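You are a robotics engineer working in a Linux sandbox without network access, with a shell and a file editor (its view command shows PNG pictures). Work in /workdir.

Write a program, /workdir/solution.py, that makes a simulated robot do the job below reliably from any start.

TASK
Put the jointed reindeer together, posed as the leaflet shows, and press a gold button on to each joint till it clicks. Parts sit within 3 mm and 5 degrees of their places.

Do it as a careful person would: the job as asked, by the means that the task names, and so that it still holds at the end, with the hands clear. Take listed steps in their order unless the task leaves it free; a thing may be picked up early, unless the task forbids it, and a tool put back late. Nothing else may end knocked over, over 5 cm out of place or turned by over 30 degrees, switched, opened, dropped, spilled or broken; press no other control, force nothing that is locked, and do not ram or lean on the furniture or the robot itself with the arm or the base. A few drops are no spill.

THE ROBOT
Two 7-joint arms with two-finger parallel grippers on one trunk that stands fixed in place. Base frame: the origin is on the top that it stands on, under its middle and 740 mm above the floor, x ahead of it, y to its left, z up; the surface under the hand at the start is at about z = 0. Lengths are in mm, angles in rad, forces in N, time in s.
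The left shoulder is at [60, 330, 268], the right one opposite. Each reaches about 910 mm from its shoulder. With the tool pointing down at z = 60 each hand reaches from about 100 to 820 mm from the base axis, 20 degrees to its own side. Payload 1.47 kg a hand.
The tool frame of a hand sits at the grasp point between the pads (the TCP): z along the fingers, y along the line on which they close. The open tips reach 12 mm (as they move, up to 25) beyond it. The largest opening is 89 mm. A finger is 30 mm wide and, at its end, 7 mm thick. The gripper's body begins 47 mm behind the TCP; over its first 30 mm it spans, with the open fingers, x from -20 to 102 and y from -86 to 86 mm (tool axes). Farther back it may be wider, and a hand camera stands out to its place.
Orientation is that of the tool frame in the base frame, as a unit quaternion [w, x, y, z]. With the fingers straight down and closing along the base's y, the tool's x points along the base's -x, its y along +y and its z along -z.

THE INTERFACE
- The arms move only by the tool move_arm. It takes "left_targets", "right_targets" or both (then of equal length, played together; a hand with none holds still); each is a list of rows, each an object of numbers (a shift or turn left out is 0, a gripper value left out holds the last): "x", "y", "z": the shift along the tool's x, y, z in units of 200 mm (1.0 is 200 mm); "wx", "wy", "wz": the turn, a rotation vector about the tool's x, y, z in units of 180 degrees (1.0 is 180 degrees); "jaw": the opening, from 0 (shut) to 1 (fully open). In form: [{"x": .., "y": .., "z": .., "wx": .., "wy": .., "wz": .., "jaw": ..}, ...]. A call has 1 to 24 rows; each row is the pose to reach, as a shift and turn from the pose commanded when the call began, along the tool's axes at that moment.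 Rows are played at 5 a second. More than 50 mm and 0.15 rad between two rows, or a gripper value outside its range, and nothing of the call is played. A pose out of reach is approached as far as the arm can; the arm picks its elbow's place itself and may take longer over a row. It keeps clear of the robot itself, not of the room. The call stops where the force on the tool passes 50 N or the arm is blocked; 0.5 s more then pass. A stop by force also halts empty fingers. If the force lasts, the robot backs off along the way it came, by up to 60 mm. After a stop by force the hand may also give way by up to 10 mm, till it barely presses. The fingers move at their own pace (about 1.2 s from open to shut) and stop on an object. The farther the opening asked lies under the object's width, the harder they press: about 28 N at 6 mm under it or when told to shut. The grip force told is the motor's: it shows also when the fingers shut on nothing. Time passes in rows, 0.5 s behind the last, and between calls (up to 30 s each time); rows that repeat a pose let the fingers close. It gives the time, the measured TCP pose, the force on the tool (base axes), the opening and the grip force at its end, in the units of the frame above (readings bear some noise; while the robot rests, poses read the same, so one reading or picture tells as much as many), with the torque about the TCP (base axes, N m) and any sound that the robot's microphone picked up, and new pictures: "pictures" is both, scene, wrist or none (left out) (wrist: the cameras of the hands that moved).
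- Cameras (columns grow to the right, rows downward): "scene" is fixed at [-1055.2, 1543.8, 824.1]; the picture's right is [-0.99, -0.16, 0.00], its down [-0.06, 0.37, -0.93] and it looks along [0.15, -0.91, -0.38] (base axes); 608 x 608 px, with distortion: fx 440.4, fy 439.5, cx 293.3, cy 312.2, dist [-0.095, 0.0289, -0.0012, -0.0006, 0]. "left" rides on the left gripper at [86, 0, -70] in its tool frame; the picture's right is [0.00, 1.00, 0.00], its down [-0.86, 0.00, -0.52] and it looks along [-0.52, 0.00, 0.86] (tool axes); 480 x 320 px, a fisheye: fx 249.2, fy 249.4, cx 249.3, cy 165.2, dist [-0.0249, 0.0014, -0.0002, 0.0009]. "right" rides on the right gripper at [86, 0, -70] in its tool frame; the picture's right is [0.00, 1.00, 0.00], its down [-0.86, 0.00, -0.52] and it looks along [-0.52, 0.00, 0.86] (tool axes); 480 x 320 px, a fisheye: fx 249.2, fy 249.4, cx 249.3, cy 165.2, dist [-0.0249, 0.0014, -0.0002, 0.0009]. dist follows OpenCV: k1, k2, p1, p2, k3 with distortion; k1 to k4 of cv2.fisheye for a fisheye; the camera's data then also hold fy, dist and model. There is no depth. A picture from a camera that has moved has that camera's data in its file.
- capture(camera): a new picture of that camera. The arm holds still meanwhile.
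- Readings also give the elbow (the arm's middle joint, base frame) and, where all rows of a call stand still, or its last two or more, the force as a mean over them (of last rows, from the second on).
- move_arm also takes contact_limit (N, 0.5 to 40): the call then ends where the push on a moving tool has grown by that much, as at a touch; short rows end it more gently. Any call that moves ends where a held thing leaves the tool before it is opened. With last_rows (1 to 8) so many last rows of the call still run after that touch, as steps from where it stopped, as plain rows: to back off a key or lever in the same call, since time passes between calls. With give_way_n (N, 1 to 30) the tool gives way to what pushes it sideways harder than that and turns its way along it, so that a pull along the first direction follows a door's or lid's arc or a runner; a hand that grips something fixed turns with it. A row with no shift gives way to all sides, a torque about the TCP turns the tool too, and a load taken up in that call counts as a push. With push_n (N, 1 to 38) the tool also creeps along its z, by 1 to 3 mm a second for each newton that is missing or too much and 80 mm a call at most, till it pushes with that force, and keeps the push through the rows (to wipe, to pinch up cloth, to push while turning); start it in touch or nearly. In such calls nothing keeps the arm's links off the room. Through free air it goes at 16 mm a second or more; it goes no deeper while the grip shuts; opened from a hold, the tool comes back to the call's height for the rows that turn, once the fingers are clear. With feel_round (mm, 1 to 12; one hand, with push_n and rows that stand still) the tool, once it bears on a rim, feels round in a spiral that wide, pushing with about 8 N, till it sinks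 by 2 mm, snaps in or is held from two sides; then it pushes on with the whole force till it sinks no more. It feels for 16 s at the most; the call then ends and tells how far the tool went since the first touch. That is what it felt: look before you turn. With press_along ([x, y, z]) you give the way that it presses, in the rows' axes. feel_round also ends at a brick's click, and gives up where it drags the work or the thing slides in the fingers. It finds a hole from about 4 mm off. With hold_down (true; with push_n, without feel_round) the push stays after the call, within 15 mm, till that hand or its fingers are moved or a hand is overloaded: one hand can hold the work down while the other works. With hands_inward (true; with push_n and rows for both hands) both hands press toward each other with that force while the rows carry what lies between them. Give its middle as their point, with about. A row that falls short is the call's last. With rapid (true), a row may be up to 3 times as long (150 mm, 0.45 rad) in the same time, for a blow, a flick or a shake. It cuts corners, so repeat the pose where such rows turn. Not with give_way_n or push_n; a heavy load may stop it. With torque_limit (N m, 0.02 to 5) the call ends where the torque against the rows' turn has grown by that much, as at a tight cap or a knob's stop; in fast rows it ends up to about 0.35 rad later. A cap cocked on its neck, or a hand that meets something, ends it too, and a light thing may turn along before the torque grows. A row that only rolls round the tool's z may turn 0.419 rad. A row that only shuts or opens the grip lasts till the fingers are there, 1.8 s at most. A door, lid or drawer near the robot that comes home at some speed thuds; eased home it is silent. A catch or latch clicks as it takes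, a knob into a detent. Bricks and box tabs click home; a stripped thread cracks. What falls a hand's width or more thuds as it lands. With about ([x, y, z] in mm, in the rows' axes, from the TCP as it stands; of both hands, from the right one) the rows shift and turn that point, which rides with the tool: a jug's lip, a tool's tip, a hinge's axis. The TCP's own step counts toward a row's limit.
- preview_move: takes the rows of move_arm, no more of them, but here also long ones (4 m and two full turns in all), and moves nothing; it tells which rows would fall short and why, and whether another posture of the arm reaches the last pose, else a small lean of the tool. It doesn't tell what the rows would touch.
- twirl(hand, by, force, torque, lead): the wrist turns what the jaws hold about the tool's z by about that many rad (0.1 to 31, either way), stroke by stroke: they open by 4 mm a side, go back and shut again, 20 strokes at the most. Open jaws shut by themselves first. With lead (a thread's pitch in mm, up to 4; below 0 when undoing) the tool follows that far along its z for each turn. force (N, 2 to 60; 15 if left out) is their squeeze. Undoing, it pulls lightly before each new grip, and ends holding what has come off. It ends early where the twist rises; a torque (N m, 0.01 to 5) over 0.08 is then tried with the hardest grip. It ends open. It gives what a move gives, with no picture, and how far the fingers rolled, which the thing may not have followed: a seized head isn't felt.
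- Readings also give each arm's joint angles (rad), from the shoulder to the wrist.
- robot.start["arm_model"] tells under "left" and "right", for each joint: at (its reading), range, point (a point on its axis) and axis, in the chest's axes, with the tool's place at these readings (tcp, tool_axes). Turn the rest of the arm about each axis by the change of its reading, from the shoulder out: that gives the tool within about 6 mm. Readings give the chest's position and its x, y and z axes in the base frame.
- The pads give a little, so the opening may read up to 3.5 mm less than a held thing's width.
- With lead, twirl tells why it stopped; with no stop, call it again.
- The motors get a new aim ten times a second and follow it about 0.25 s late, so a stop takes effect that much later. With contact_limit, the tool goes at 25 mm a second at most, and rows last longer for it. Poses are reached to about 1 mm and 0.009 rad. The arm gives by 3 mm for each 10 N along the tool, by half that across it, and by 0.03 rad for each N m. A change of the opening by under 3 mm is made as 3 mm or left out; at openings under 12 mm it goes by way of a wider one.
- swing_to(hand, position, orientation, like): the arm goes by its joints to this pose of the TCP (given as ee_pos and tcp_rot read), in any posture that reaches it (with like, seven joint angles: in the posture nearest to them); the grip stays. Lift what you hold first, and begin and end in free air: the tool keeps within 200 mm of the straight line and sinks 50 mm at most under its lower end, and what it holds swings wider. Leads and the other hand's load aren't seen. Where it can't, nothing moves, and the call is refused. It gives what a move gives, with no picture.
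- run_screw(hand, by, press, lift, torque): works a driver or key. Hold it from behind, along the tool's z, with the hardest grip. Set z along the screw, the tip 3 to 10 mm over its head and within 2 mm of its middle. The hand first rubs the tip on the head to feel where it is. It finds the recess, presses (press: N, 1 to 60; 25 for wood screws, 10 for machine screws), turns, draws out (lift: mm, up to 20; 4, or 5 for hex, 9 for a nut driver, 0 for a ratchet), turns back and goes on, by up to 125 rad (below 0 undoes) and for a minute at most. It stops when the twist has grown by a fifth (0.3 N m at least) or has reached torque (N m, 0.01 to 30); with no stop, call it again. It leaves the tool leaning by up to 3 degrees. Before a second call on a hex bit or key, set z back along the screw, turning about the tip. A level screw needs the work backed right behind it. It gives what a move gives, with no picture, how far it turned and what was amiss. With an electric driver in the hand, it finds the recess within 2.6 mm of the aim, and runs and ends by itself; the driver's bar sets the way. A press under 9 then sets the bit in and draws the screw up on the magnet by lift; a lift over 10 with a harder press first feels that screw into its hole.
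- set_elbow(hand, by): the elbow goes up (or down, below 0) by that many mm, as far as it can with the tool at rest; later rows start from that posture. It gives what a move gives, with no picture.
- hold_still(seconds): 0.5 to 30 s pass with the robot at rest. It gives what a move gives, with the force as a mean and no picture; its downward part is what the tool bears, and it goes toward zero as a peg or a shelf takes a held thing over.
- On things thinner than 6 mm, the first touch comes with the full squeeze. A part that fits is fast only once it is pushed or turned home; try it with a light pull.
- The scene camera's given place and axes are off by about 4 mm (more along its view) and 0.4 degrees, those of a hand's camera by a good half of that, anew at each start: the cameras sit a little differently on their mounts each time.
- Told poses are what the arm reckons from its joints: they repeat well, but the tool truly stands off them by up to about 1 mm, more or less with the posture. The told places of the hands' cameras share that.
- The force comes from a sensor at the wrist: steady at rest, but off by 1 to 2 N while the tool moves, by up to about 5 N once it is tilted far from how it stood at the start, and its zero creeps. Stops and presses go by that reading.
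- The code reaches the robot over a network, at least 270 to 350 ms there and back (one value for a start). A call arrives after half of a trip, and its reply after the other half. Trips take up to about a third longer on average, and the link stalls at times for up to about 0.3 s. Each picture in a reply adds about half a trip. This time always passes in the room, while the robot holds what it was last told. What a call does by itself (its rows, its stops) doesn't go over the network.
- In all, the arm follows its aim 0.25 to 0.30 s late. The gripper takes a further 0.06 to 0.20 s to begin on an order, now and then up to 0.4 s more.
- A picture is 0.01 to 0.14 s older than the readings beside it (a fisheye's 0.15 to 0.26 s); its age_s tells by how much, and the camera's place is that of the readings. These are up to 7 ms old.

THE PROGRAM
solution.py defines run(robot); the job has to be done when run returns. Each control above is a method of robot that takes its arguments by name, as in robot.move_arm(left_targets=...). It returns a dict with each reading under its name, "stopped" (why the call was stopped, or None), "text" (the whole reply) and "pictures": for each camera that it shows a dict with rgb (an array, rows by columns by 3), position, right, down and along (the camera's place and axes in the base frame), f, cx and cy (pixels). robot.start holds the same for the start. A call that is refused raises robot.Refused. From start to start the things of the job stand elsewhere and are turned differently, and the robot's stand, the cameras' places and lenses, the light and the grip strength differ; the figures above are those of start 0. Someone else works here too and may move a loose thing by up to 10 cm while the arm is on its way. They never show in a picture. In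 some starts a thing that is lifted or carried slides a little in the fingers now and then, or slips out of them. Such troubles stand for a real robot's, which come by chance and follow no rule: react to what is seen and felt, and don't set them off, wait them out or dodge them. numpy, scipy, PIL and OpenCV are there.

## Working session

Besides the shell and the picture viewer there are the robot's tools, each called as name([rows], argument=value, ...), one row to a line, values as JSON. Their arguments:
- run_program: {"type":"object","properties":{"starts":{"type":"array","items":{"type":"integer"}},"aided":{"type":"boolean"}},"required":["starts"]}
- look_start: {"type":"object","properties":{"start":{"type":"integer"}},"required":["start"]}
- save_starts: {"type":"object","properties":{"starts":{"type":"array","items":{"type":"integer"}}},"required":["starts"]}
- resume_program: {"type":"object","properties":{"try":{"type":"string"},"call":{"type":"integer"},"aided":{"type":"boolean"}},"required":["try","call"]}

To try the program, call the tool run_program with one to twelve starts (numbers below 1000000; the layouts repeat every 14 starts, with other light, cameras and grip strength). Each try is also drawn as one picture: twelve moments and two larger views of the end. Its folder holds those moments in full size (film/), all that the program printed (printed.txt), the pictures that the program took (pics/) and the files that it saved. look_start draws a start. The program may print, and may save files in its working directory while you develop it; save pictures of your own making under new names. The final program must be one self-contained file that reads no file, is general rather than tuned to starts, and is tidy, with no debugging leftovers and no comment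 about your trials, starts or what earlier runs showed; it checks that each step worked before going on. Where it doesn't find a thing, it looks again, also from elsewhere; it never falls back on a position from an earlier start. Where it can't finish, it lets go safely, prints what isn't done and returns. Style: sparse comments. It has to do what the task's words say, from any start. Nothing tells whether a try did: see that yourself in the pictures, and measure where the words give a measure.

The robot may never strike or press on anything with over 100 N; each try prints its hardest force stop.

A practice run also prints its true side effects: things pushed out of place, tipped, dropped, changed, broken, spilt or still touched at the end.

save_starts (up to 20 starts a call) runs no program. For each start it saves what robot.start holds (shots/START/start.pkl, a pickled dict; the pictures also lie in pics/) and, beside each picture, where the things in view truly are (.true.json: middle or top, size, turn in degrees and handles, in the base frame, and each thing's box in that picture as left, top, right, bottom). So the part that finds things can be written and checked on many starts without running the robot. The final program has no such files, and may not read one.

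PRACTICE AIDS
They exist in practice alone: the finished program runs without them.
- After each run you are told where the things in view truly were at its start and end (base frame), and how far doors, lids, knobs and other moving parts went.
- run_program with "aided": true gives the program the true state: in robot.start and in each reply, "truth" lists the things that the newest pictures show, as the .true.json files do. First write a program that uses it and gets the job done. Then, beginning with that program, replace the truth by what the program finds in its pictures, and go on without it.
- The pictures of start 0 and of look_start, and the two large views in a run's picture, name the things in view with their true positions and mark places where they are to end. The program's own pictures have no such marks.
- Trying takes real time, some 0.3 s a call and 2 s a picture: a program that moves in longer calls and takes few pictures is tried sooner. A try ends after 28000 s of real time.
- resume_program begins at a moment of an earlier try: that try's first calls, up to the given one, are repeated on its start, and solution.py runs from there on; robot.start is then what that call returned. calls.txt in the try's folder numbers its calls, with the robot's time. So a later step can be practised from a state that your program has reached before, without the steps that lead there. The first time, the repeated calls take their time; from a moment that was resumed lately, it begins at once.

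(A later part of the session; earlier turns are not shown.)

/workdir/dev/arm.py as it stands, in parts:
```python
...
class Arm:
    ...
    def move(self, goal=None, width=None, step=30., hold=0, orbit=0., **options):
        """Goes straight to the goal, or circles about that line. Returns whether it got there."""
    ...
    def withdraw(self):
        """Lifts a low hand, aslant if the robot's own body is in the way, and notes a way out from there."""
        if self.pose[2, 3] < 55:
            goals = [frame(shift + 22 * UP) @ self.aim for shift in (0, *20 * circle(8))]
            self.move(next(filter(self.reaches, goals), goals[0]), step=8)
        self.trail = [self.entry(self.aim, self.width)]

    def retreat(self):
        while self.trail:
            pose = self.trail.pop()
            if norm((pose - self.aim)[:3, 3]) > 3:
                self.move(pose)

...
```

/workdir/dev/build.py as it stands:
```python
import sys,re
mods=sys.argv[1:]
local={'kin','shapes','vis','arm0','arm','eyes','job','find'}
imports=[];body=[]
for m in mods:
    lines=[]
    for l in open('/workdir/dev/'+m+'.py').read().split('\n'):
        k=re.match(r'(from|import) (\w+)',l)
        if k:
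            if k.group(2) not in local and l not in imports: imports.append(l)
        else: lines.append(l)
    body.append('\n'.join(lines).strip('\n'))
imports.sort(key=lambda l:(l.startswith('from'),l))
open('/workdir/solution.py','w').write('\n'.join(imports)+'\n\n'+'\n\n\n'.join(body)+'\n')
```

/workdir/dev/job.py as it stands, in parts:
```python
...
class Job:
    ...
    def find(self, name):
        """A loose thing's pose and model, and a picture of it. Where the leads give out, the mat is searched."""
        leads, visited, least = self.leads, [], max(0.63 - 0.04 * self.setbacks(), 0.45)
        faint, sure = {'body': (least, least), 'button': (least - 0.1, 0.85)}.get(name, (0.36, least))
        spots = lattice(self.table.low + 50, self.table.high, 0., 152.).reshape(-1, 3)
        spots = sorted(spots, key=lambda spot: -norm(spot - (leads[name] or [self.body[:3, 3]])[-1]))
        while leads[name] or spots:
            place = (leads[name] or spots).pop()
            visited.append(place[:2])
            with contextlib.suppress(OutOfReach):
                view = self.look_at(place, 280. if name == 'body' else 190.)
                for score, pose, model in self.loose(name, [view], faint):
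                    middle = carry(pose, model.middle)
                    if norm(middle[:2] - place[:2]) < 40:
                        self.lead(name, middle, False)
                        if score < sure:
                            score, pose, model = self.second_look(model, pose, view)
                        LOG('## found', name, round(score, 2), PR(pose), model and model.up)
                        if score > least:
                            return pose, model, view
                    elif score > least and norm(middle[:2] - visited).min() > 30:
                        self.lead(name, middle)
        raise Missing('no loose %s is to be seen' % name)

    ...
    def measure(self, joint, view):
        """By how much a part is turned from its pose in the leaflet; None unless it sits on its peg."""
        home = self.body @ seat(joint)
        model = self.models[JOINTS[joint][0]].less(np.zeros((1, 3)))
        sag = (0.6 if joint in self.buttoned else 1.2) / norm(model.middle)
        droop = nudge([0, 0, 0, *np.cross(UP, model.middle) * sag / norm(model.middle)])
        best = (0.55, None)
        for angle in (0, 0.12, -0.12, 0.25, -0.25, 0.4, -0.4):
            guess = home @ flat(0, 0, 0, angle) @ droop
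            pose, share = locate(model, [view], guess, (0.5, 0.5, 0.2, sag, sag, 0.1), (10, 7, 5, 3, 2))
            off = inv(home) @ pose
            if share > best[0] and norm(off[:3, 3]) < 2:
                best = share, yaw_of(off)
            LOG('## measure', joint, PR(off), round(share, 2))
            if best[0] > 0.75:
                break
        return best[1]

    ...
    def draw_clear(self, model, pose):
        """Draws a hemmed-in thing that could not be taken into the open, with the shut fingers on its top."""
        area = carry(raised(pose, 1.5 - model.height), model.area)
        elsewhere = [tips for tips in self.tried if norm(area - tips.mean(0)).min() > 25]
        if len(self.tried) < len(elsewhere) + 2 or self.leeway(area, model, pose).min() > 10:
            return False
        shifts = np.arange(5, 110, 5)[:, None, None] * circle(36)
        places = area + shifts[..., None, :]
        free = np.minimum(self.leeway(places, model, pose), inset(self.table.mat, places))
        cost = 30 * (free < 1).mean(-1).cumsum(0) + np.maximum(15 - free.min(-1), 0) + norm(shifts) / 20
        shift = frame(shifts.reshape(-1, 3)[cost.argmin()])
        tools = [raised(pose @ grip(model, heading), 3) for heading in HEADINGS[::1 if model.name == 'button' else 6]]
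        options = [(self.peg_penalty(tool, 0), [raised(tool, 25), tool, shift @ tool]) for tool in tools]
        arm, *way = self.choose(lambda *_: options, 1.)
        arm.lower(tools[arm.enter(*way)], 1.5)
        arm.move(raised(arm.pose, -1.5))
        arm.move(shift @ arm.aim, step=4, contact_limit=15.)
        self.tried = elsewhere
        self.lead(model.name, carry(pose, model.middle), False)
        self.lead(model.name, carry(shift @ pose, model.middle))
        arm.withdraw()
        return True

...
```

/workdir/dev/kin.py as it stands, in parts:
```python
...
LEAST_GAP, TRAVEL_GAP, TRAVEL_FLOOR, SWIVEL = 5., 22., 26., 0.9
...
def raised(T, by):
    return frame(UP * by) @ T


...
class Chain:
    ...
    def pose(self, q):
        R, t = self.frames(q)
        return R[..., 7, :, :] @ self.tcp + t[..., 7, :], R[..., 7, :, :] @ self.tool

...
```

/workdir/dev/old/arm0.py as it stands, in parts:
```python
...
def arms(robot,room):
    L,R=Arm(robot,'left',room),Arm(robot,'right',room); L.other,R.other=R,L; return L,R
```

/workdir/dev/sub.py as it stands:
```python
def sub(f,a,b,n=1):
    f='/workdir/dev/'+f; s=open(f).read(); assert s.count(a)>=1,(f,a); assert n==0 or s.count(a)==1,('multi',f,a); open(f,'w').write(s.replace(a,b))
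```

```bash
cd /workdir/dev; python3 - <<'EOF'
from sub import sub
sub('job.py', '''        arm.move(raised(arm.pose, -1.5))
        arm.move(shift @ arm.aim, step=4, contact_limit=15.)
''', '''        arm.move(hold=4, push_n=2.)
        arm.move(shift @ arm.aim, step=0.8, push_n=2., contact_limit=12.)
''')
sub('job.py', ".get(name, (0.36, least))", ".get(name, (0.36, 0.63))")
EOF
python3 build.py kin shapes vis arm dbg0 job e17
```

```text
(no output)
```

resume_program(try="036_start99", call=214, aided=true)

```text
start 99: the program ran to its end; ended at 625 s after 126 calls; force stops 0; side effects: none; picture: runs/039_start99/film.png
truly, at the start (base frame, mm): reindeer body middle [144.0, -75.0, 7.0], turned 93.0 degrees; reindeer hind leg middle [215.0, -455.0, 14.0], turned 91.0 degrees; reindeer hind leg middle [213.0, -341.0, 14.0], turned 91.0 degrees; reindeer foreleg middle [214.0, -397.0, 14.0], turned 91.0 degrees; reindeer foreleg middle [212.0, -283.0, 14.0], turned 91.0 degrees; reindeer tail middle [231.0, 81.0, 14.0], turned 91.0 degrees; reindeer head middle [214.0, 177.0, 14.0], turned 91.0 degrees; snap button middle [288.0, 18.0, 5.0], turned 99.0 degrees; snap button middle [288.0, -201.0, 5.0], turned 69.0 degrees; snap button middle [312.0, 105.0, 5.0], turned 107.0 degrees; snap button middle [331.0, -169.0, 5.0], turned 91.0 degrees; snap button middle [368.0, 130.0, 5.0], turned 87.0 degrees; snap button middle [372.0, -349.0, 5.0], turned 56.0 degrees; ribbed rest middle [214.0, -369.0, 6.0], turned -179.0 degrees; ribbed rest middle [218.0, 137.0, 6.0], turned -179.0 degrees
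truly, at the end (base frame, mm): reindeer body middle [209.0, -106.0, 7.0], turned 121.0 degrees; reindeer hind leg middle [271.0, -95.0, 5.0], turned 121.0 degrees; reindeer hind leg middle [291.0, -141.0, 5.0], turned 99.0 degrees; reindeer foreleg middle [218.0, -12.0, 9.0], turned 144.0 degrees; reindeer foreleg middle [247.0, -55.0, 5.0], turned 120.0 degrees; reindeer tail middle [223.0, -189.0, 6.0], turned 170.0 degrees; reindeer head middle [214.0, 177.0, 14.0], turned 91.0 degrees; snap button middle [288.0, 18.0, 5.0], turned 99.0 degrees; snap button middle [288.0, -201.0, 5.0], turned 69.0 degrees; snap button middle [312.0, 105.0, 5.0], turned 107.0 degrees; snap button middle [331.0, -169.0, 5.0], turned 91.0 degrees; snap button middle [368.0, 130.0, 5.0], turned 87.0 degrees; snap button middle [372.0, -349.0, 5.0], turned 56.0 degrees; ribbed rest middle [214.0, -369.0, 6.0], turned -179.0 degrees; ribbed rest middle [218.0, 137.0, 6.0], turned -179.0 degrees
Trying again: the fingers met something
Trying again: the fingers met something
The reindeer is finished.
```

```bash
cd /workdir/runs; grep -E "found tail|TROUB| w 0\.[0-9] | w 1\.[0-9] " 039_start99/log.txt | cut -c1-230 | head -30
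```

```text
   0    2 right move [ 296.7 -114.   310. ] err [-0.6  0.2 -0.3] f [-0.2  0.4 -0.4] w 0.0 clr -26 time: 387.7
  25   49 ## found tail 0.96 [315.69 -95.53   4.  ] yaw 138.7 tilt [0. 0.] [0. 0. 1.]
  25   55 ## TROUBLE the fingers met something
  27   64 ## found tail 0.96 [316.   -95.26   4.  ] yaw 138.5 tilt [-0.  0.] [0. 0. 1.]
  27   70 ## TROUBLE the fingers met something
  29   79 ## found tail 0.96 [315.95 -95.5    4.  ] yaw 138.5 tilt [-0.  0.] [0. 0. 1.]
  29   80 right move [275.2 -54.1 105.7] err [-0.4 -0.2  0. ] f [ 0.   0.5 -0.2] w 0.0 clr 81 time: 537.3
  29   82 right move [ 304.3 -110.6   53.6] err [0.3 0.4 0. ] f [-0.3  0.4 -0.4] w 0.0 clr 78 time: 542.1
  29   83 right move [ 304.3 -110.6   28.6] err [-0.2  0.5 -0.1] f [-0.1  0.3 -0.2] w 0.0 clr 76 time: 546.3
  29   84 right move [ 304.3 -110.6   28.6] err [-0.2  0.8 -0.2] f [-0.6  0.1  2.2] w 0.0 clr 76 time: 548.1
  29   85 right move [ 320.8 -101.1   28.6] err [ 0.2 -0.1 -0.1] f [-0.1  0.3  0.1] w 0.0 clr 87 time: 553.7
  29   86 right move [337.3 -91.5  28.6] err [ 0.1 -0.4  0. ] f [-0.1  0.3 -0.3] w 0.0 clr 96 time: 559.3
  29   87 right move [347.6 -85.6  28.6] err [ 0.6  0.5 -0.3] f [-1.1 -0.2  2.4] w 0.0 clr 103 time: 563.1
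  29   89 right move [347.6 -85.6  50.6] err [-0.4  0.4 -1.5] f [-0.2  0.3 -0.4] w 0.0 clr 103 time: 564.9
  29   90 right move [347.6 -85.6  61.3] err [-0.2  0.1 -0.7] f [-0.1  0.3 -0.3] w 0.0 clr 103 time: 565.9
  29   93 ## found tail 0.97 [355.87 -73.1    4.  ] yaw 138.3 tilt [0. 0.] [0. 0. 1.]
```

```bash
cd /workdir/runs; grep -E "## measure 3" 039_start99/log.txt | cut -c1-130 | head -30; echo; grep -E "## measure 3" 037_start99/log.txt | cut -c1-130 | head -30; cat 033*/log.txt | grep "## measure" | tr -d '[]' | awk '$14>0.75{print $5, $8}' | awk '{n[$1]++; s[$1]+=$2; q[$1]+=$2*$2} END{for(k in n) print k, n[k], s[k]/n[k], sqrt(q[k]/n[k])}'
```

```text
  22   23 ## measure 3 [ 0.13 -1.67  0.02] yaw -1.8 tilt [ 0.3 -0.1] 0.53
  22   23 ## measure 3 [ 0.12 -1.69  0.02] yaw -1.7 tilt [ 0.1 -0.1] 0.53
  22   23 ## measure 3 [-0.18 -0.84  0.01] yaw -12.5 tilt [ 0.1 -1.1] 0.14
  22   23 ## measure 3 [ 0.1  -1.73  0.02] yaw -1.6 tilt [-0.1 -0.1] 0.53
  22   23 ## measure 3 [-0.12 -0.8   0.02] yaw -12.8 tilt [ 0.3 -1.1] 0.16
  22   23 ## measure 3 [ 0.08 -1.73  0.02] yaw -1.4 tilt [-0.4 -0. ] 0.53
  22   23 ## measure 3 [ 0.07 -0.03  0.  ] yaw -20.2 tilt [0.1 1.7] 0.06

  23   23 ## measure 3 [ 0.12 -1.81  0.02] yaw -1.7 tilt [0.3 0. ] 0.55
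  23   23 ## measure 3 [ 0.11 -1.82  0.02] yaw -1.7 tilt [0.1 0.1] 0.55
  23   23 ## measure 3 [-0.11 -0.86  0.02] yaw -12.9 tilt [ 0.2 -1.2] 0.17
  23   23 ## measure 3 [ 0.1  -1.84  0.02] yaw -1.5 tilt [-0.2  0.1] 0.55
  23   23 ## measure 3 [-0.05 -0.82  0.02] yaw -13.1 tilt [ 0.4 -1. ] 0.17
  23   23 ## measure 3 [ 0.08 -1.87  0.02] yaw -1.4 tilt [-0.4  0.1] 0.55
  23   23 ## measure 3 [-0.   -0.02  0.  ] yaw -17.7 tilt [0.1 1.6] 0.09
  27   62 ## measure 3 [ 0.31 -1.57  0.04] yaw -1.4 tilt [ 0.4 -1.8] 0.5
  27   62 ## measure 3 [ 0.25 -1.59  0.04] yaw -1.3 tilt [ 0.1 -1.7] 0.5
  27   62 ## measure 3 [ 0.38 -1.56  0.04] yaw -1.5 tilt [ 0.6 -1.9] 0.51
  27   62 ## measure 3 [ 0.2  -1.56  0.04] yaw -1.2 tilt [-0.1 -1.8] 0.5
  27   62 ## measure 3 [-0.06 -0.53  0.01] yaw -13.3 tilt [ 0.2 -0.6] 0.17
  27   62 ## measure 3 [ 0.11 -1.62  0.04] yaw -1.0 tilt [-0.4 -1.6] 0.49
  27   62 ## measure 3 [-0.   -0.53  0.02] yaw -13.4 tilt [ 0.5 -0.8] 0.17
0 48 3.61401e-19 0.0269258
1 48 -0.00729167 0.0139194
2 48 0.00208333 0.0190394
3 48 0.00625 0.015
4 42 0.00809524 0.009759
5 42 0.0188095 0.0366775
```

```bash
cd /workdir/runs; python3 - <<'EOF'
import re,glob,collections,numpy as np
best=collections.defaultdict(lambda:(0,0))
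for f in glob.glob('03[3-6]*/log.txt'):
    for l in open(f):
        if '## measure' in l:
            t=l.replace('[',' ').replace(']',' ').split()
            k=(f[:12],t[1],t[4]); sh=float(t[-1]); off=np.hypot(float(t[5]),float(t[6]))
            if sh>best[k][0]: best[k]=(sh,off)
v=np.array(list(best.values()))
print(len(v),np.percentile(v[:,0],[0,1,2,5,25,50]),np.percentile(v[:,1],[50,95,99,100]))
print(sorted((round(b[0],2),round(b[1],2),k) for k,b in best.items())[:14])
print(sorted((round(b[1],2),round(b[0],2),k) for k,b in best.items())[-8:])
EOF
```

```text
811 [0.86  0.881 0.89  0.92  0.99  1.   ] [0.30149627 0.62577919 0.78425734 1.17618026]
[(0.86, np.float64(0.11), ('033_start199', '479', '5')), (0.86, np.float64(0.3), ('033_start201', '391', '5')), (0.86, np.float64(0.59), ('033_start200', '322', '5')), (0.87, np.float64(0.19), ('036_start100', '1012', '5')), (0.88, np.float64(0.14), ('036_start100', '996', '5')), (0.88, np.float64(0.34), ('035_start197', '624', '5')), (0.88, np.float64(0.55), ('036_start100', '791', '5')), (0.88, np.float64(0.56), ('033_start201', '468', '5')), (0.88, np.float64(0.62), ('036_start100', '811', '5')), (0.89, np.float64(0.12), ('033_start199', '285', '5')), (0.89, np.float64(0.17), ('033_start199', '350', '5')), (0.89, np.float64(0.35), ('036_start100', '594', '5')), (0.89, np.float64(0.5), ('033_start200', '451', '5')), (0.89, np.float64(0.61), ('033_start200', '396', '5'))]
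[(np.float64(0.85), 0.96, ('035_start197', '620', '5')), (np.float64(0.87), 0.98, ('033_start201', '262', '5')), (np.float64(0.9), 0.98, ('035_start104', '561', '5')), (np.float64(0.9), 0.99, ('036_start100', '433', '5')), (np.float64(0.91), 0.97, ('033_start203', '281', '5')), (np.float64(1.05), 0.97, ('033_start200', '224', '5')), (np.float64(1.06), 0.99, ('034_start9/l', '578', '5')), (np.float64(1.18), 0.97, ('033_start205', '235', '5'))]
```

```bash
cd /workdir/dev; python3 - <<'EOF'
from sub import sub
sub('job.py', "best = (0.55, None)", "best = (0.63, None)")
EOF
cat > e18.py <<'EOF'
from job import *
def run(robot):
    job = Job(robot); arm = job.arms[0]
    arm.floor = TRAVEL_FLOOR
    arm.withdraw(); print(arm.pose[:3, 3], arm.trail[0][:3, 3]); arm.retreat(); print(arm.pose[:3, 3])
EOF
python3 build.py kin shapes vis arm dbg0 job e18; grep -n " 1032.2 s" ../runs/036_start104/calls.txt; sed -n 205,252p kin.py
```

```text
540:540 1032.2 s move_arm

    def follow(self, q, T):
        """The postures passed when the tool goes straight to a pose with the least joint motion."""
        q, p, R = np.array(q, float, ndmin=2), T[:3, 3], T[:3, :3]
        p0, R0 = self.pose(q)
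        spin = Rotation.from_matrix(R @ back(R0)).as_rotvec()
        count = int(max(norm(p - p0).max() / 15, norm(spin).max() / 0.08)) + 1
        path = []
        for share in np.r_[np.arange(1, count + 1) / count, 1]:
            F, t = self.frames(q)
            at, tool = F[:, 7] @ self.tcp + t[:, 7], F[:, 7] @ self.tool
            axes = np.stack([F[:, k, :, self.about[k]] * self.sign[k] for k in range(7)], 1)
            arms = at[:, None] - apply(F[:, :7], self.points) - t[:, :7]
            J = back(np.concatenate([np.cross(axes, arms) / 300, axes], 2))
            aim = Rotation.from_rotvec(spin * share).as_matrix() @ R0
            miss = np.c_[(p0 + (p - p0) * share - at) / 300, Rotation.from_matrix(aim @ back(tool)).as_rotvec()]
            q = q + (back(J) @ np.linalg.solve(J @ back(J) + 1e-4 * np.eye(6), miss[..., None]))[..., 0]
            path.append(q)
        return np.stack(path, 1)


class Room:
    """The space that the arms may use: a box round the mat, less the stands behind the mat's closed sides."""

    def __init__(self, box, mat=None, edges=()):
        self.box, self.mat, self.edges = box, mat or box, edges

    def gap(self, c, r):
        free = inset(self.box, c)
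        for way, edge in self.edges:
            front = (way * (edge - c[..., 0]) + 0.36 * c[..., 2]) * 0.94
            free = np.minimum(free, np.maximum(front, c[..., 2] - 270))
        return free - r


class Space:
    """Clearance and paths for one arm while the other stands still."""

    def __init__(self, chain, hand, fixed, room):
        self.chain, self.hand, self.fixed, self.room = chain, hand, fixed, room
        self.guards = np.array([chain.shoulder[:2] * (1, side) + (x, 0) for side in (-1, 1) for x in (-25, 15)])

    def guard_gap(self, c, r):
        """The robot keeps its hands out of a zone round each arm's foot, which begins a little over the table."""
        section = r ** 2 - np.maximum(np.abs(c[..., 2] - 95) - 67, 0) ** 2
        gap = norm(c[..., None, :2] - self.guards).min(-1) - 67.5 - np.sqrt(np.abs(section))
        return np.where(section > 0, gap, np.inf).min(-1)
```

resume_program(try="036_start104", call=540, aided=true)

```text
start 104: the program ran to its end; ended at 1035 s after 8 calls; force stops 0; side effects: rd button5 is still touched; picture: runs/040_start104/film.png
truly, at the start (base frame, mm): reindeer body middle [208.0, 11.0, 7.0], turned -98.0 degrees; reindeer hind leg middle [191.0, 385.0, 14.0], turned -85.0 degrees; reindeer hind leg middle [201.0, 272.0, 14.0], turned -85.0 degrees; reindeer foreleg middle [196.0, 328.0, 14.0], turned -85.0 degrees; reindeer foreleg middle [205.0, 214.0, 14.0], turned -85.0 degrees; reindeer tail middle [253.0, -197.0, 14.0], turned -115.0 degrees; reindeer head middle [227.0, -290.0, 14.0], turned -115.0 degrees; leaflet middle [511.0, -23.0, 131.0], turned -94.0 degrees; ribbed rest middle [241.0, -253.0, 6.0], turned -25.0 degrees; ribbed rest middle [198.0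, 300.0, 6.0], turned 5.0 degrees
truly, at the end (base frame, mm): reindeer body middle [208.0, 13.0, 7.0], turned -98.0 degrees; reindeer hind leg middle [153.0, 43.0, 5.0], turned -98.0 degrees; reindeer hind leg middle [166.0, 91.0, 5.0], turned -120.0 degrees; reindeer foreleg middle [144.0, -56.0, 5.0], turned -74.0 degrees; reindeer foreleg middle [145.0, -4.0, 5.0], turned -97.0 degrees; reindeer tail middle [249.0, 86.0, 6.0], turned -49.0 degrees; reindeer head middle [248.0, -87.0, 6.0], turned -108.0 degrees; snap button middle [236.0, 74.0, 14.0], turned -76.0 degrees; snap button middle [71.0, 189.0, 5.0], turned -54.0 degrees; snap button middle [47.0, -128.0, 5.0], turned -51.0 degrees; snap button middle [25.0, 257.0, 5.0], turned -110.0 degrees; snap button middle [218.0, -51.0, 13.0], turned 76.0 degrees; snap button middle [-93.0, 214.0, 48.0], turned -79.0 degrees; ribbed rest middle [198.0, 300.0, 6.0], turned 5.0 degrees; ribbed rest middle [241.0, -252.0, 6.0], turned -25.0 degrees; leaflet middle [511.0, -23.0, 131.0], turned -94.0 degrees
truly, parts that move: red mailer right inner wall turns from 90 (shut) to 0 (open) degrees: 0 at the start, 0 to 0 on the way, 0 at the end
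[  7.8 212.8  71.9] [-93.2 212.9  72.3]
[-93.  212.4  71. ]
```

```bash
cd /workdir/runs; cat 040_start104/log.txt | cut -c1-260
```

```text
   0    0 preview [ 26.8 212.9  72.3] left hand would fall short: row 1 (row 1: the arm would meet the robot's body; short by 5.0 mm and 0.0 rad; another posture of the arm reaches the last pose)
   0    0 preview [ 46.8 212.9  72.3] left hand would fall short: row 1 (row 1: the arm would meet the robot's body; short by 30.0 mm and 0.0 rad; no clear posture reaches the last pose from here; it does with the tool turned by [0.087, -
   0    0 preview [ 40.94 227.04  72.3 ] left hand would fall short: row 1 (row 1: the arm would meet the robot's body; short by 30.0 mm and 0.0 rad; no clear posture reaches the last pose from here; it does with the tool turned by [0.244, 0
   0    0 preview [ 26.8 232.9  72.3] left hand would fall short: row 1 (row 1: the arm would meet the robot's body; short by 30.0 mm and 0.0 rad; no clear posture reaches the last pose from here; it does with the tool turned by [0.087, -
   0    0 preview [ 12.66 227.04  72.3 ] left hand would fall short: row 1 (row 1: the arm would meet the robot's body; short by 30.0 mm and 0.0 rad; no clear posture reaches the last pose from here; it does with the tool turned by [0.087, -
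   0    0 preview [  6.8 212.9  72.3] every row is in reach
   0    0 left move [  6.8 212.9  72.3] err [ 1.  -0.1 -0.4] f [ 0.2 -1.1  0. ] w 13.5 clr 12 time: 1033.1
   0    0 left move [-93.2 212.9  72.3] err [ 0.2 -0.5 -1.3] f [ 0.  -1.1  0.1] w 13.5 clr 25 time: 1034.8
```

```bash
cd /workdir/dev; cp job.py job_v40.py; cp arm.py arm_v40.py; python3 build.py kin shapes vis arm dbg0 job; python3 -c "print([(s, s%14) for s in (300,302,304,305,306,307,308,310,314,316,318,320)])"
```

```text
[(300, 6), (302, 8), (304, 10), (305, 11), (306, 12), (307, 13), (308, 0), (310, 2), (314, 6), (316, 8), (318, 10), (320, 12)]
```

run_program(starts=[300,302,304,305,306,307,308,310,309,314])

```text
start 300: the program ran to its end; ended at 1188 s after 650 calls; force stops 0; side effects: none; picture: runs/041_start300/film.png
truly, at the start (base frame, mm): reindeer body middle [208.0, 11.0, 7.0], turned -98.0 degrees; reindeer hind leg middle [192.0, 385.0, 14.0], turned -85.0 degrees; reindeer hind leg middle [201.0, 272.0, 14.0], turned -85.0 degrees; reindeer foreleg middle [196.0, 328.0, 14.0], turned -85.0 degrees; reindeer foreleg middle [205.0, 214.0, 14.0], turned -85.0 degrees; reindeer tail middle [253.0, -197.0, 14.0], turned -115.0 degrees; reindeer head middle [227.0, -290.0, 14.0], turned -115.0 degrees; snap button middle [20.0, -75.0, 5.0], turned -105.0 degrees; snap button middle [71.0, 189.0, 5.0], turned -54.0 degrees; snap button middle [95.0, -182.0, 5.0], turned -53.0 degrees; snap button middle [25.0, 257.0, 5.0], turned -110.0 degrees; snap button middle [90.0, -257.0, 5.0], turned -89.0 degrees; snap button middle [25.0, 215.0, 5.0], turned -80.0 degrees; leaflet middle [511.0, -23.0, 131.0], turned -94.0 degrees; ribbed rest middle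 [241.0, -253.0, 6.0], turned -25.0 degrees; ribbed rest middle [198.0, 300.0, 6.0], turned 5.0 degrees
truly, at the end (base frame, mm): reindeer body middle [209.0, 11.0, 7.0], turned -98.0 degrees; reindeer hind leg middle [154.0, 42.0, 6.0], turned -98.0 degrees; reindeer hind leg middle [167.0, 89.0, 6.0], turned -119.0 degrees; reindeer foreleg middle [147.0, -5.0, 6.0], turned -98.0 degrees; reindeer foreleg middle [145.0, -56.0, 6.0], turned -75.0 degrees; reindeer tail middle [250.0, 85.0, 6.0], turned -48.0 degrees; reindeer head middle [250.0, -89.0, 6.0], turned -108.0 degrees; snap button middle [184.0, -45.0, 13.0], turned 127.0 degrees; snap button middle [237.0, 73.0, 13.0], turned -175.0 degrees; snap button middle [193.0, 35.0, 13.0], turned -142.0 degrees; snap button middle [219.0, -52.0, 13.0], turned -130.0 degrees; snap button middle [187.0, -10.0, 13.0], turned 13.0 degrees; snap button middle [201.0, 70.0, 13.0], turned 59.0 degrees; ribbed rest middle [241.0, -253.0, 6.0], turned -25.0 degrees; ribbed rest middle [198.0, 300.0, 6.0], turned 5.0 degrees; leaflet middle [511.0, -23.0, 131.0], turned -94.0 degrees
Trying again: stopped (left hand): the held thing left the tool; the commanded pose is now the measured one
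Trying again: stopped in row 2 (right hand): the held thing left the tool; the commanded pose is now the measured one
Trying again: stopped (right hand): the held thing left the tool; the commanded pose is now the measured one
Trying again: the button is not where it was
The reindeer is finished.

start 302: the program ran to its end; ended at 799 s after 428 calls; force stops 0; side effects: none; picture: runs/041_start302/film.png
truly, at the start (base frame, mm): reindeer body middle [214.0, -5.0, 7.0], turned -62.0 degrees; reindeer hind leg middle [268.0, 360.0, 14.0], turned -83.0 degrees; reindeer hind leg middle [282.0, 247.0, 14.0], turned -83.0 degrees; reindeer foreleg middle [274.0, 303.0, 14.0], turned -83.0 degrees; reindeer foreleg middle [288.0, 190.0, 14.0], turned -83.0 degrees; reindeer tail middle [182.0, -182.0, 14.0], turned -97.0 degrees; reindeer head middle [186.0, -279.0, 14.0], turned -97.0 degrees; snap button middle [70.0, -113.0, 5.0], turned -123.0 degrees; snap button middle [9.0, -221.0, 5.0], turned -123.0 degrees; snap button middle [13.0, 117.0, 5.0], turned -63.0 degrees; snap button middle [21.0, -259.0, 5.0], turned -80.0 degrees; snap button middle [157.0, 166.0, 5.0], turned -99.0 degrees; leaflet middle [509.0, -15.0, 131.0], turned -88.0 degrees; ribbed rest middle [278.0, 275.0, 6.0], turned 7.0 degrees; ribbed rest middle [187.0, -239.0, 6.0], turned -7.0 degrees
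truly, at the end (base frame, mm): reindeer body middle [229.0, 4.0, 7.0], turned -62.0 degrees; reindeer hind leg middle [167.0, -5.0, 5.0], turned -61.0 degrees; reindeer hind leg middle [149.0, 42.0, 5.0], turned -83.0 degrees; reindeer foreleg middle [188.0, -45.0, 5.0], turned -62.0 degrees; reindeer foreleg middle [289.0, 150.0, 4.0], turned -81.0 degrees; reindeer tail middle [182.0, -182.0, 14.0], turned -97.0 degrees; reindeer head middle [186.0, -279.0, 14.0], turned -97.0 degrees; snap button middle [70.0, -113.0, 5.0], turned -123.0 degrees; snap button middle [4.0, 163.0, 5.0], turned -58.0 degrees; snap button middle [9.0, -221.0, 5.0], turned -123.0 degrees; snap button middle [13.0, 117.0, 5.0], turned -63.0 degrees; snap button middle [21.0, -259.0, 5.0], turned -80.0 degrees; snap button middle [157.0, 166.0, 5.0], turned -99.0 degrees; ribbed rest middle [278.0, 275.0, 6.0], turned 7.0 degrees; ribbed rest middle [187.0, -239.0, 6.0], turned -7.0 degrees; leaflet middle [509.0, -15.0, 131.0], turned -88.0 degrees
Trying again: stopped (left hand): the held thing left the tool; the commanded pose is now the measured one
Trying again: the fingers met something
Trying again: the fingers met something
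Trying again: the fingers met something
Trying again: the fingers met something
Trying again: the fingers met something
Trying again: the fingers met something
Trying again: the fingers met something
Trying again: the fingers met something
Trying again: the fingers met something
Trying again: the fingers met something
Trying again: the fingers met something
Trying again: the fingers met something
Not done: foreleg, tail, head, button on the hind leg, button on the hind leg, button on the foreleg, button on the foreleg, button on the tail, button on the head

start 304: the program ran to its end; ended at 1026 s after 541 calls; force stops 0; side effects: none; picture: runs/041_start304/film.png
truly, at the start (base frame, mm): reindeer body middle [192.0, -23.0, 7.0], turned -91.0 degrees; reindeer hind leg middle [305.0, 335.0, 14.0], turned -109.0 degrees; reindeer hind leg middle [267.0, 228.0, 14.0], turned -109.0 degrees; reindeer foreleg middle [285.0, 281.0, 14.0], turned -109.0 degrees; reindeer foreleg middle [247.0, 174.0, 14.0], turned -109.0 degrees; reindeer tail middle [204.0, -204.0, 14.0], turned -85.0 degrees; reindeer head middle [228.0, -298.0, 14.0], turned -85.0 degrees; snap button middle [32.0, -131.0, 5.0], turned -70.0 degrees; snap button middle [164.0, 278.0, 5.0], turned -112.0 degrees; snap button middle [47.0, -176.0, 5.0], turned -73.0 degrees; snap button middle [140.0, 242.0, 5.0], turned -115.0 degrees; snap button middle [75.0, -222.0, 5.0], turned -99.0 degrees; snap button middle [27.0, 210.0, 5.0], turned -115.0 degrees; leaflet middle [506.0, -10.0, 131.0], turned -90.0 degrees; ribbed rest middle [276.0, 255.0, 6.0], turned -19.0 degrees; ribbed rest middle [221.0, -258.0, 6.0], turned 5.0 degrees
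truly, at the end (base frame, mm): reindeer body middle [218.0, -22.0, 7.0], turned -91.0 degrees; reindeer hind leg middle [166.0, 51.0, 6.0], turned -114.0 degrees; reindeer hind leg middle [159.0, 1.0, 6.0], turned -92.0 degrees; reindeer foreleg middle [162.0, -97.0, 6.0], turned -68.0 degrees; reindeer foreleg middle [157.0, -46.0, 6.0], turned -91.0 degrees; reindeer tail middle [249.0, 56.0, 6.0], turned -43.0 degrees; reindeer head middle [270.0, -117.0, 6.0], turned -101.0 degrees; snap button middle [202.0, 34.0, 13.0], turned -11.0 degrees; snap button middle [198.0, -47.0, 13.0], turned -62.0 degrees; snap button middle [235.0, -84.0, 13.0], turned 137.0 degrees; snap button middle [198.0, -1.0, 13.0], turned 154.0 degrees; snap button middle [237.0, 42.0, 13.0], turned 39.0 degrees; snap button middle [199.0, -82.0, 13.0], turned -25.0 degrees; ribbed rest middle [276.0, 255.0, 6.0], turned -19.0 degrees; ribbed rest middle [221.0, -258.0, 6.0], turned 5.0 degrees; leaflet middle [506.0, -10.0, 131.0], turned -90.0 degrees
The reindeer is finished.

start 305: the program ran to its end; ended at 981 s after 509 calls; force stops 0; side effects: none; picture: runs/041_start305/film.png
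truly, at the start (base frame, mm): reindeer body middle [203.0, -359.0, 7.0], turned -78.0 degrees; reindeer hind leg middle [216.0, -49.0, 14.0], turned -56.0 degrees; reindeer hind leg middle [280.0, -143.0, 14.0], turned -56.0 degrees; reindeer foreleg middle [248.0, -97.0, 14.0], turned -56.0 degrees; reindeer foreleg middle [311.0, -191.0, 14.0], turned -56.0 degrees; reindeer tail middle [281.0, -547.0, 14.0], turned -112.0 degrees; reindeer head middle [259.0, -641.0, 14.0], turned -112.0 degrees; snap button middle [126.0, -460.0, 5.0], turned -60.0 degrees; snap button middle [-13.0, -512.0, 5.0], turned -76.0 degrees; snap button middle [-11.0, -210.0, 5.0], turned -68.0 degrees; snap button middle [150.0, -596.0, 5.0], turned -118.0 degrees; ribbed rest middle [271.0, -603.0, 6.0], turned -22.0 degrees; ribbed rest middle [263.0, -120.0, 6.0], turned 34.0 degrees
truly, at the end (base frame, mm): reindeer body middle [276.0, -377.0, 7.0], turned -92.0 degrees; reindeer hind leg middle [218.0, -352.0, 6.0], turned -92.0 degrees; reindeer hind leg middle [226.0, -303.0, 6.0], turned -114.0 degrees; reindeer foreleg middle [216.0, -399.0, 6.0], turned -92.0 degrees; reindeer foreleg middle [219.0, -450.0, 6.0], turned -69.0 degrees; reindeer tail middle [308.0, -299.0, 6.0], turned -42.0 degrees; reindeer head middle [328.0, -471.0, 5.0], turned -101.0 degrees; snap button middle [262.0, -320.0, 13.0], turned 0.0 degrees; snap button middle [258.0, -354.0, 13.0], turned -30.0 degrees; snap button middle [257.0, -436.0, 13.0], turned -136.0 degrees; snap button middle [256.0, -400.0, 13.0], turned -128.0 degrees; snap button middle [293.0, -439.0, 13.0], turned -156.0 degrees; snap button middle [297.0, -313.0, 13.0], turned -106.0 degrees; gift tag bundle middle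 [237.0, 375.0, 11.0], turned -86.0 degrees; leaflet middle [508.0, -448.0, 131.0], turned -85.0 degrees; red mailer right lid wing middle [253.0, 494.0, 1.0], turned to 0.0 degrees (shut 90.0, open 0.0)
truly, parts that move: red mailer right lid wing turns from 90 (shut) to 0 (open) degrees: 0 at the start, 0 to 0 on the way, 0 at the end; red mailer right back ear turns from 90 (shut) to 0 (open) degrees: 0 at the start, 0 to 0 on the way, 0 at the end; red mailer right inner wall turns from 90 (shut) to 0 (open) degrees: 0 at the start, 0 to 0 on the way, 0 at the end; red mailer right wall top turns from 90 (shut) to 0 (open) degrees: 0 at the start, 0 to 0 on the way, 0 at the end; red mailer right outer wall turns from 90 (shut) to 0 (open) degrees: -0 at the start, -0 to -0 on the way, -0 at the end; red mailer tuck flap turns from 90 (shut) to 0 (open) degrees: -0 at the start, -0 to -0 on the way, -0 at the end
Trying again: the button is not where it was
The reindeer is finished.

start 306: the program ran to its end; ended at 1084 s after 556 calls; force stops 0; side effects: none; picture: runs/041_start306/film.png
truly, at the start (base frame, mm): reindeer body middle [147.0, 11.0, 7.0], turned -56.0 degrees; reindeer hind leg middle [260.0, 346.0, 14.0], turned -115.0 degrees; reindeer hind leg middle [212.0, 242.0, 14.0], turned -115.0 degrees; reindeer foreleg middle [235.0, 294.0, 14.0], turned -115.0 degrees; reindeer foreleg middle [188.0, 190.0, 14.0], turned -115.0 degrees; reindeer tail middle [236.0, -202.0, 14.0], turned -119.0 degrees; reindeer head middle [202.0, -293.0, 14.0], turned -119.0 degrees; snap button middle [78.0, 183.0, 5.0], turned -86.0 degrees; snap button middle [33.0, -209.0, 5.0], turned -62.0 degrees; snap button middle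 [34.0, 222.0, 5.0], turned -99.0 degrees; snap button middle [77.0, -210.0, 5.0], turned -89.0 degrees; leaflet middle [521.0, -47.0, 131.0], turned -91.0 degrees; ribbed rest middle [224.0, 268.0, 6.0], turned -25.0 degrees; ribbed rest middle [219.0, -256.0, 6.0], turned -29.0 degrees
truly, at the end (base frame, mm): reindeer body middle [227.0, 27.0, 7.0], turned -55.0 degrees; reindeer hind leg middle [142.0, 57.0, 6.0], turned -79.0 degrees; reindeer hind leg middle [165.0, 13.0, 6.0], turned -56.0 degrees; reindeer foreleg middle [191.0, -27.0, 6.0], turned -55.0 degrees; reindeer foreleg middle [224.0, -66.0, 6.0], turned -32.0 degrees; reindeer tail middle [207.0, 109.0, 6.0], turned -7.0 degrees; reindeer head middle [324.0, -19.0, 5.0], turned -66.0 degrees; snap button middle [224.0, -4.0, 13.0], turned 108.0 degrees; snap button middle [277.0, -13.0, 13.0], turned 64.0 degrees; snap button middle [246.0, -32.0, 13.0], turned 28.0 degrees; snap button middle [181.0, 64.0, 13.0], turned 129.0 degrees; snap button middle [205.0, 91.0, 13.0], turned 91.0 degrees; snap button middle [198.0, 34.0, 13.0], turned -62.0 degrees; ribbed rest middle [224.0, 268.0, 6.0], turned -25.0 degrees; ribbed rest middle [219.0, -256.0, 6.0], turned -29.0 degrees; leaflet middle [521.0, -47.0, 131.0], turned -91.0 degrees
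The reindeer is finished.

start 307: the program ran to its end; ended at 972 s after 493 calls; force stops 0; side effects: none; picture: runs/041_start307/film.png
truly, at the start (base frame, mm): reindeer body middle [206.0, -375.0, 7.0], turned -101.0 degrees; reindeer hind leg middle [229.0, -34.0, 14.0], turned -98.0 degrees; reindeer hind leg middle [212.0, -147.0, 14.0], turned -98.0 degrees; reindeer foreleg middle [220.0, -91.0, 14.0], turned -98.0 degrees; reindeer foreleg middle [203.0, -204.0, 14.0], turned -98.0 degrees; reindeer tail middle [234.0, -562.0, 14.0], turned -98.0 degrees; reindeer head middle [235.0, -660.0, 14.0], turned -98.0 degrees; snap button middle [86.0, -520.0, 5.0], turned -87.0 degrees; snap button middle [114.0, -218.0, 5.0], turned -72.0 degrees; snap button middle [8.0, -507.0, 5.0], turned -65.0 degrees; snap button middle [9.0, -237.0, 5.0], turned -86.0 degrees; snap button middle [17.0, -663.0, 5.0], turned -77.0 degrees; ribbed rest middle [215.0, -119.0, 6.0], turned -8.0 degrees; leaflet middle [518.0, -335.0, 131.0], turned -89.0 degrees; ribbed rest middle [238.0, -620.0, 6.0], turned -8.0 degrees
truly, at the end (base frame, mm): reindeer body middle [273.0, -382.0, 7.0], turned -102.0 degrees; reindeer hind leg middle [236.0, -301.0, 6.0], turned -123.0 degrees; reindeer hind leg middle [220.0, -349.0, 6.0], turned -102.0 degrees; reindeer foreleg middle [204.0, -446.0, 6.0], turned -78.0 degrees; reindeer foreleg middle [209.0, -395.0, 6.0], turned -101.0 degrees; reindeer tail middle [318.0, -311.0, 6.0], turned -53.0 degrees; reindeer head middle [306.0, -485.0, 5.0], turned -112.0 degrees; snap button middle [304.0, -323.0, 13.0], turned 3.0 degrees; snap button middle [249.0, -402.0, 13.0], turned -102.0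 degrees; snap button middle [279.0, -446.0, 13.0], turned -66.0 degrees; snap button middle [258.0, -357.0, 13.0], turned -71.0 degrees; snap button middle [268.0, -324.0, 13.0], turned 12.0 degrees; snap button middle [244.0, -437.0, 13.0], turned 45.0 degrees; gift tag bundle middle [237.0, 375.0, 11.0], turned -86.0 degrees; leaflet middle [518.0, -335.0, 131.0], turned -89.0 degrees; red mailer right lid wing middle [253.0, 494.0, 1.0], turned to 0.0 degrees (shut 90.0, open 0.0)
truly, parts that move: red mailer right lid wing turns from 90 (shut) to 0 (open) degrees: 0 at the start, 0 to 0 on the way, 0 at the end; red mailer right back ear turns from 90 (shut) to 0 (open) degrees: 0 at the start, 0 to 0 on the way, 0 at the end; red mailer right inner wall turns from 90 (shut) to 0 (open) degrees: 0 at the start, 0 to 0 on the way, 0 at the end; red mailer right wall top turns from 90 (shut) to 0 (open) degrees: 0 at the start, 0 to 0 on the way, 0 at the end; red mailer right outer wall turns from 90 (shut) to 0 (open) degrees: -0 at the start, -0 to -0 on the way, -0 at the end; red mailer tuck flap turns from 90 (shut) to 0 (open) degrees: -0 at the start, -0 to -0 on the way, -0 at the end
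The reindeer is finished.

start 308: the program ran to its end; ended at 1206 s after 604 calls; force stops 0; side effects: none; picture: runs/041_start308/film.png
truly, at the start (base frame, mm): reindeer body middle [196.0, -420.0, 7.0], turned -91.0 degrees; reindeer hind leg middle [188.0, -72.0, 14.0], turned -72.0 degrees; reindeer hind leg middle [223.0, -181.0, 14.0], turned -72.0 degrees; reindeer foreleg middle [205.0, -127.0, 14.0], turned -72.0 degrees; reindeer foreleg middle [240.0, -236.0, 14.0], turned -72.0 degrees; reindeer tail middle [194.0, -599.0, 14.0], turned -90.0 degrees; reindeer head middle [209.0, -695.0, 14.0], turned -90.0 degrees; snap button middle [18.0, -558.0, 5.0], turned -86.0 degrees; snap button middle [14.0, -625.0, 5.0], turned -87.0 degrees; snap button middle [32.0, -589.0, 5.0], turned -86.0 degrees; ribbed rest middle [205.0, -655.0, 6.0], turned 0.0 degrees; ribbed rest middle [213.0, -154.0, 6.0], turned 18.0 degrees; leaflet middle [494.0, -438.0, 131.0], turned -86.0 degrees
truly, at the end (base frame, mm): reindeer body middle [269.0, -434.0, 7.0], turned -91.0 degrees; reindeer hind leg middle [210.0, -411.0, 6.0], turned -91.0 degrees; reindeer hind leg middle [217.0, -362.0, 6.0], turned -113.0 degrees; reindeer foreleg middle [213.0, -510.0, 6.0], turned -67.0 degrees; reindeer foreleg middle [209.0, -459.0, 6.0], turned -90.0 degrees; reindeer tail middle [300.0, -356.0, 6.0], turned -41.0 degrees; reindeer head middle [322.0, -528.0, 5.0], turned -100.0 degrees; snap button middle [249.0, -459.0, 13.0], turned 11.0 degrees; snap button middle [289.0, -370.0, 13.0], turned -171.0 degrees; snap button middle [286.0, -496.0, 13.0], turned -147.0 degrees; snap button middle [250.0, -494.0, 13.0], turned 148.0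 degrees; snap button middle [250.0, -413.0, 13.0], turned 90.0 degrees; snap button middle [253.0, -378.0, 13.0], turned -58.0 degrees; gift tag bundle middle [237.0, 375.0, 11.0], turned -86.0 degrees; leaflet middle [494.0, -438.0, 131.0], turned -86.0 degrees; red mailer right lid wing middle [253.0, 494.0, 1.0], turned to 0.0 degrees (shut 90.0, open 0.0)
truly, parts that move: red mailer right lid wing turns from 90 (shut) to 0 (open) degrees: 0 at the start, 0 to 0 on the way, 0 at the end; red mailer right back ear turns from 90 (shut) to 0 (open) degrees: 0 at the start, 0 to 0 on the way, 0 at the end; red mailer right inner wall turns from 90 (shut) to 0 (open) degrees: 0 at the start, 0 to 0 on the way, 0 at the end; red mailer right wall top turns from 90 (shut) to 0 (open) degrees: 0 at the start, 0 to 0 on the way, 0 at the end; red mailer right outer wall turns from 90 (shut) to 0 (open) degrees: -0 at the start, -0 to -0 on the way, -0 at the end; red mailer tuck flap turns from 90 (shut) to 0 (open) degrees: -0 at the start, -0 to -0 on the way, -0 at the end
Trying again: the button did not click
The reindeer is finished.

start 310: the program ran to its end; ended at 966 s after 512 calls; force stops 0; side effects: none; picture: runs/041_start310/film.png
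truly, at the start (base frame, mm): reindeer body middle [192.0, 2.0, 7.0], turned -87.0 degrees; reindeer hind leg middle [186.0, 339.0, 14.0], turned -84.0 degrees; reindeer hind leg middle [198.0, 226.0, 14.0], turned -84.0 degrees; reindeer foreleg middle [192.0, 282.0, 14.0], turned -84.0 degrees; reindeer foreleg middle [204.0, 169.0, 14.0], turned -84.0 degrees; reindeer tail middle [233.0, -185.0, 14.0], turned -58.0 degrees; reindeer head middle [297.0, -258.0, 14.0], turned -58.0 degrees; snap button middle [113.0, -170.0, 5.0], turned -89.0 degrees; snap button middle [134.0, -131.0, 5.0], turned -68.0 degrees; snap button middle [39.0, 142.0, 5.0], turned -127.0 degrees; snap button middle [53.0, -145.0, 5.0], turned -105.0 degrees; snap button middle [78.0, 226.0, 5.0], turned -121.0 degrees; leaflet middle [501.0, -8.0, 131.0], turned -88.0 degrees; ribbed rest middle [273.0, -226.0, 6.0], turned 32.0 degrees; ribbed rest middle [195.0, 254.0, 6.0], turned 6.0 degrees
truly, at the end (base frame, mm): reindeer body middle [217.0, 17.0, 7.0], turned -89.0 degrees; reindeer hind leg middle [157.0, 38.0, 6.0], turned -88.0 degrees; reindeer hind leg middle [162.0, 88.0, 6.0], turned -110.0 degrees; reindeer foreleg middle [164.0, -59.0, 6.0], turned -65.0 degrees; reindeer foreleg middle [157.0, -10.0, 6.0], turned -88.0 degrees; reindeer tail middle [244.0, 97.0, 6.0], turned -40.0 degrees; reindeer head middle [273.0, -75.0, 6.0], turned -98.0 degrees; snap button middle [233.0, 82.0, 13.0], turned -60.0 degrees; snap button middle [201.0, -43.0, 13.0], turned -83.0 degrees; snap button middle [199.0, 73.0, 13.0], turned -38.0 degrees; snap button middle [196.0, 38.0, 13.0], turned 143.0 degrees; snap button middle [237.0, -44.0, 13.0], turned 135.0 degrees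; snap button middle [198.0, -8.0, 13.0], turned -143.0 degrees; ribbed rest middle [273.0, -226.0, 6.0], turned 32.0 degrees; ribbed rest middle [194.0, 253.0, 6.0], turned 6.0 degrees; leaflet middle [501.0, -8.0, 131.0], turned -88.0 degrees
The reindeer is finished.

start 309: the program ran to its end; ended at 777 s after 450 calls; force stops 0; side effects: none; picture: runs/041_start309/film.png
truly, at the start (base frame, mm): reindeer body middle [144.0, -75.0, 7.0], turned 93.0 degrees; reindeer hind leg middle [215.0, -455.0, 14.0], turned 91.0 degrees; reindeer hind leg middle [213.0, -341.0, 14.0], turned 91.0 degrees; reindeer foreleg middle [214.0, -397.0, 14.0], turned 91.0 degrees; reindeer foreleg middle [212.0, -283.0, 14.0], turned 91.0 degrees; reindeer tail middle [231.0, 81.0, 14.0], turned 91.0 degrees; reindeer head middle [214.0, 177.0, 14.0], turned 91.0 degrees; snap button middle [288.0, 18.0, 5.0], turned 99.0 degrees; snap button middle [288.0, -201.0, 5.0], turned 69.0 degrees; snap button middle [312.0, 105.0, 5.0], turned 107.0 degrees; snap button middle [331.0, -169.0, 5.0], turned 91.0 degrees; snap button middle [368.0, 130.0, 5.0], turned 87.0 degrees; snap button middle [372.0, -349.0, 5.0], turned 56.0 degrees; ribbed rest middle [214.0, -369.0, 6.0], turned -179.0 degrees; ribbed rest middle [218.0, 137.0, 6.0], turned -179.0 degrees
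truly, at the end (base frame, mm): reindeer body middle [176.0, -99.0, 7.0], turned 79.0 degrees; reindeer hind leg middle [229.0, -131.0, 6.0], turned 80.0 degrees; reindeer hind leg middle [215.0, -180.0, 6.0], turned 57.0 degrees; reindeer foreleg middle [244.0, -35.0, 6.0], turned 102.0 degrees; reindeer foreleg middle [239.0, -85.0, 6.0], turned 80.0 degrees; reindeer tail middle [131.0, -171.0, 6.0], turned 127.0 degrees; reindeer head middle [141.0, 3.0, 6.0], turned 68.0 degrees; snap button middle [169.0, -35.0, 13.0], turned -141.0 degrees; snap button middle [146.0, -159.0, 13.0], turned -50.0 degrees; snap button middle [191.0, -124.0, 13.0], turned -13.0 degrees; snap button middle [181.0, -158.0, 13.0], turned -149.0 degrees; snap button middle [200.0, -79.0, 13.0], turned -32.0 degrees; snap button middle [204.0, -44.0, 13.0], turned -124.0 degrees; ribbed rest middle [214.0, -369.0, 6.0], turned -179.0 degrees; ribbed rest middle [218.0, 137.0, 6.0], turned -179.0 degrees
truly, parts that move: red mailer right inner wall turns from 90 (shut) to 0 (open) degrees: 0 at the start, 0 to 0 on the way, 0 at the end; red mailer right wall top turns from 90 (shut) to 0 (open) degrees: 0 at the start, 0 to 0 on the way, 0 at the end
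The reindeer is finished.

start 314: the program ran to its end; ended at 1209 s after 634 calls; force stops 0; side effects: none; picture: runs/041_start314/film.png
truly, at the start (base frame, mm): reindeer body middle [208.0, 11.0, 7.0], turned -98.0 degrees; reindeer hind leg middle [192.0, 385.0, 14.0], turned -85.0 degrees; reindeer hind leg middle [201.0, 272.0, 14.0], turned -85.0 degrees; reindeer foreleg middle [196.0, 328.0, 14.0], turned -85.0 degrees; reindeer foreleg middle [205.0, 214.0, 14.0], turned -85.0 degrees; reindeer tail middle [253.0, -197.0, 14.0], turned -115.0 degrees; reindeer head middle [227.0, -290.0, 14.0], turned -115.0 degrees; snap button middle [20.0, -75.0, 5.0], turned -105.0 degrees; snap button middle [71.0, 189.0, 5.0], turned -54.0 degrees; snap button middle [95.0, -182.0, 5.0], turned -53.0 degrees; snap button middle [25.0, 257.0, 5.0], turned -110.0 degrees; snap button middle [90.0, -257.0, 5.0], turned -89.0 degrees; snap button middle [25.0, 215.0, 5.0], turned -80.0 degrees; leaflet middle [511.0, -23.0, 131.0], turned -94.0 degrees; ribbed rest middle [241.0, -253.0, 6.0], turned -25.0 degrees; ribbed rest middle [198.0, 300.0, 6.0], turned 5.0 degrees
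truly, at the end (base frame, mm): reindeer body middle [232.0, -16.0, 7.0], turned -98.0 degrees; reindeer hind leg middle [176.0, 15.0, 6.0], turned -99.0 degrees; reindeer hind leg middle [189.0, 63.0, 6.0], turned -120.0 degrees; reindeer foreleg middle [167.0, -82.0, 6.0], turned -77.0 degrees; reindeer foreleg middle [169.0, -32.0, 6.0], turned -99.0 degrees; reindeer tail middle [273.0, 58.0, 6.0], turned -50.0 degrees; reindeer head middle [272.0, -116.0, 6.0], turned -108.0 degrees; snap button middle [209.0, -37.0, 13.0], turned 123.0 degrees; snap button middle [223.0, 42.0, 13.0], turned -26.0 degrees; snap button middle [241.0, -79.0, 13.0], turned 32.0 degrees; snap button middle [206.0, -72.0, 13.0], turned -98.0 degrees; snap button middle [259.0, 45.0, 13.0], turned -107.0 degrees; snap button middle [215.0, 8.0, 13.0], turned -110.0 degrees; ribbed rest middle [241.0, -253.0, 6.0], turned -25.0 degrees; ribbed rest middle [198.0, 300.0, 6.0], turned 5.0 degrees; leaflet middle [511.0, -23.0, 131.0], turned -94.0 degrees
Trying again: the pictures of the body do not agree
Trying again: stopped (left hand): the held thing left the tool; the commanded pose is now the measured one
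Trying again: the button did not click
The reindeer is finished.
```

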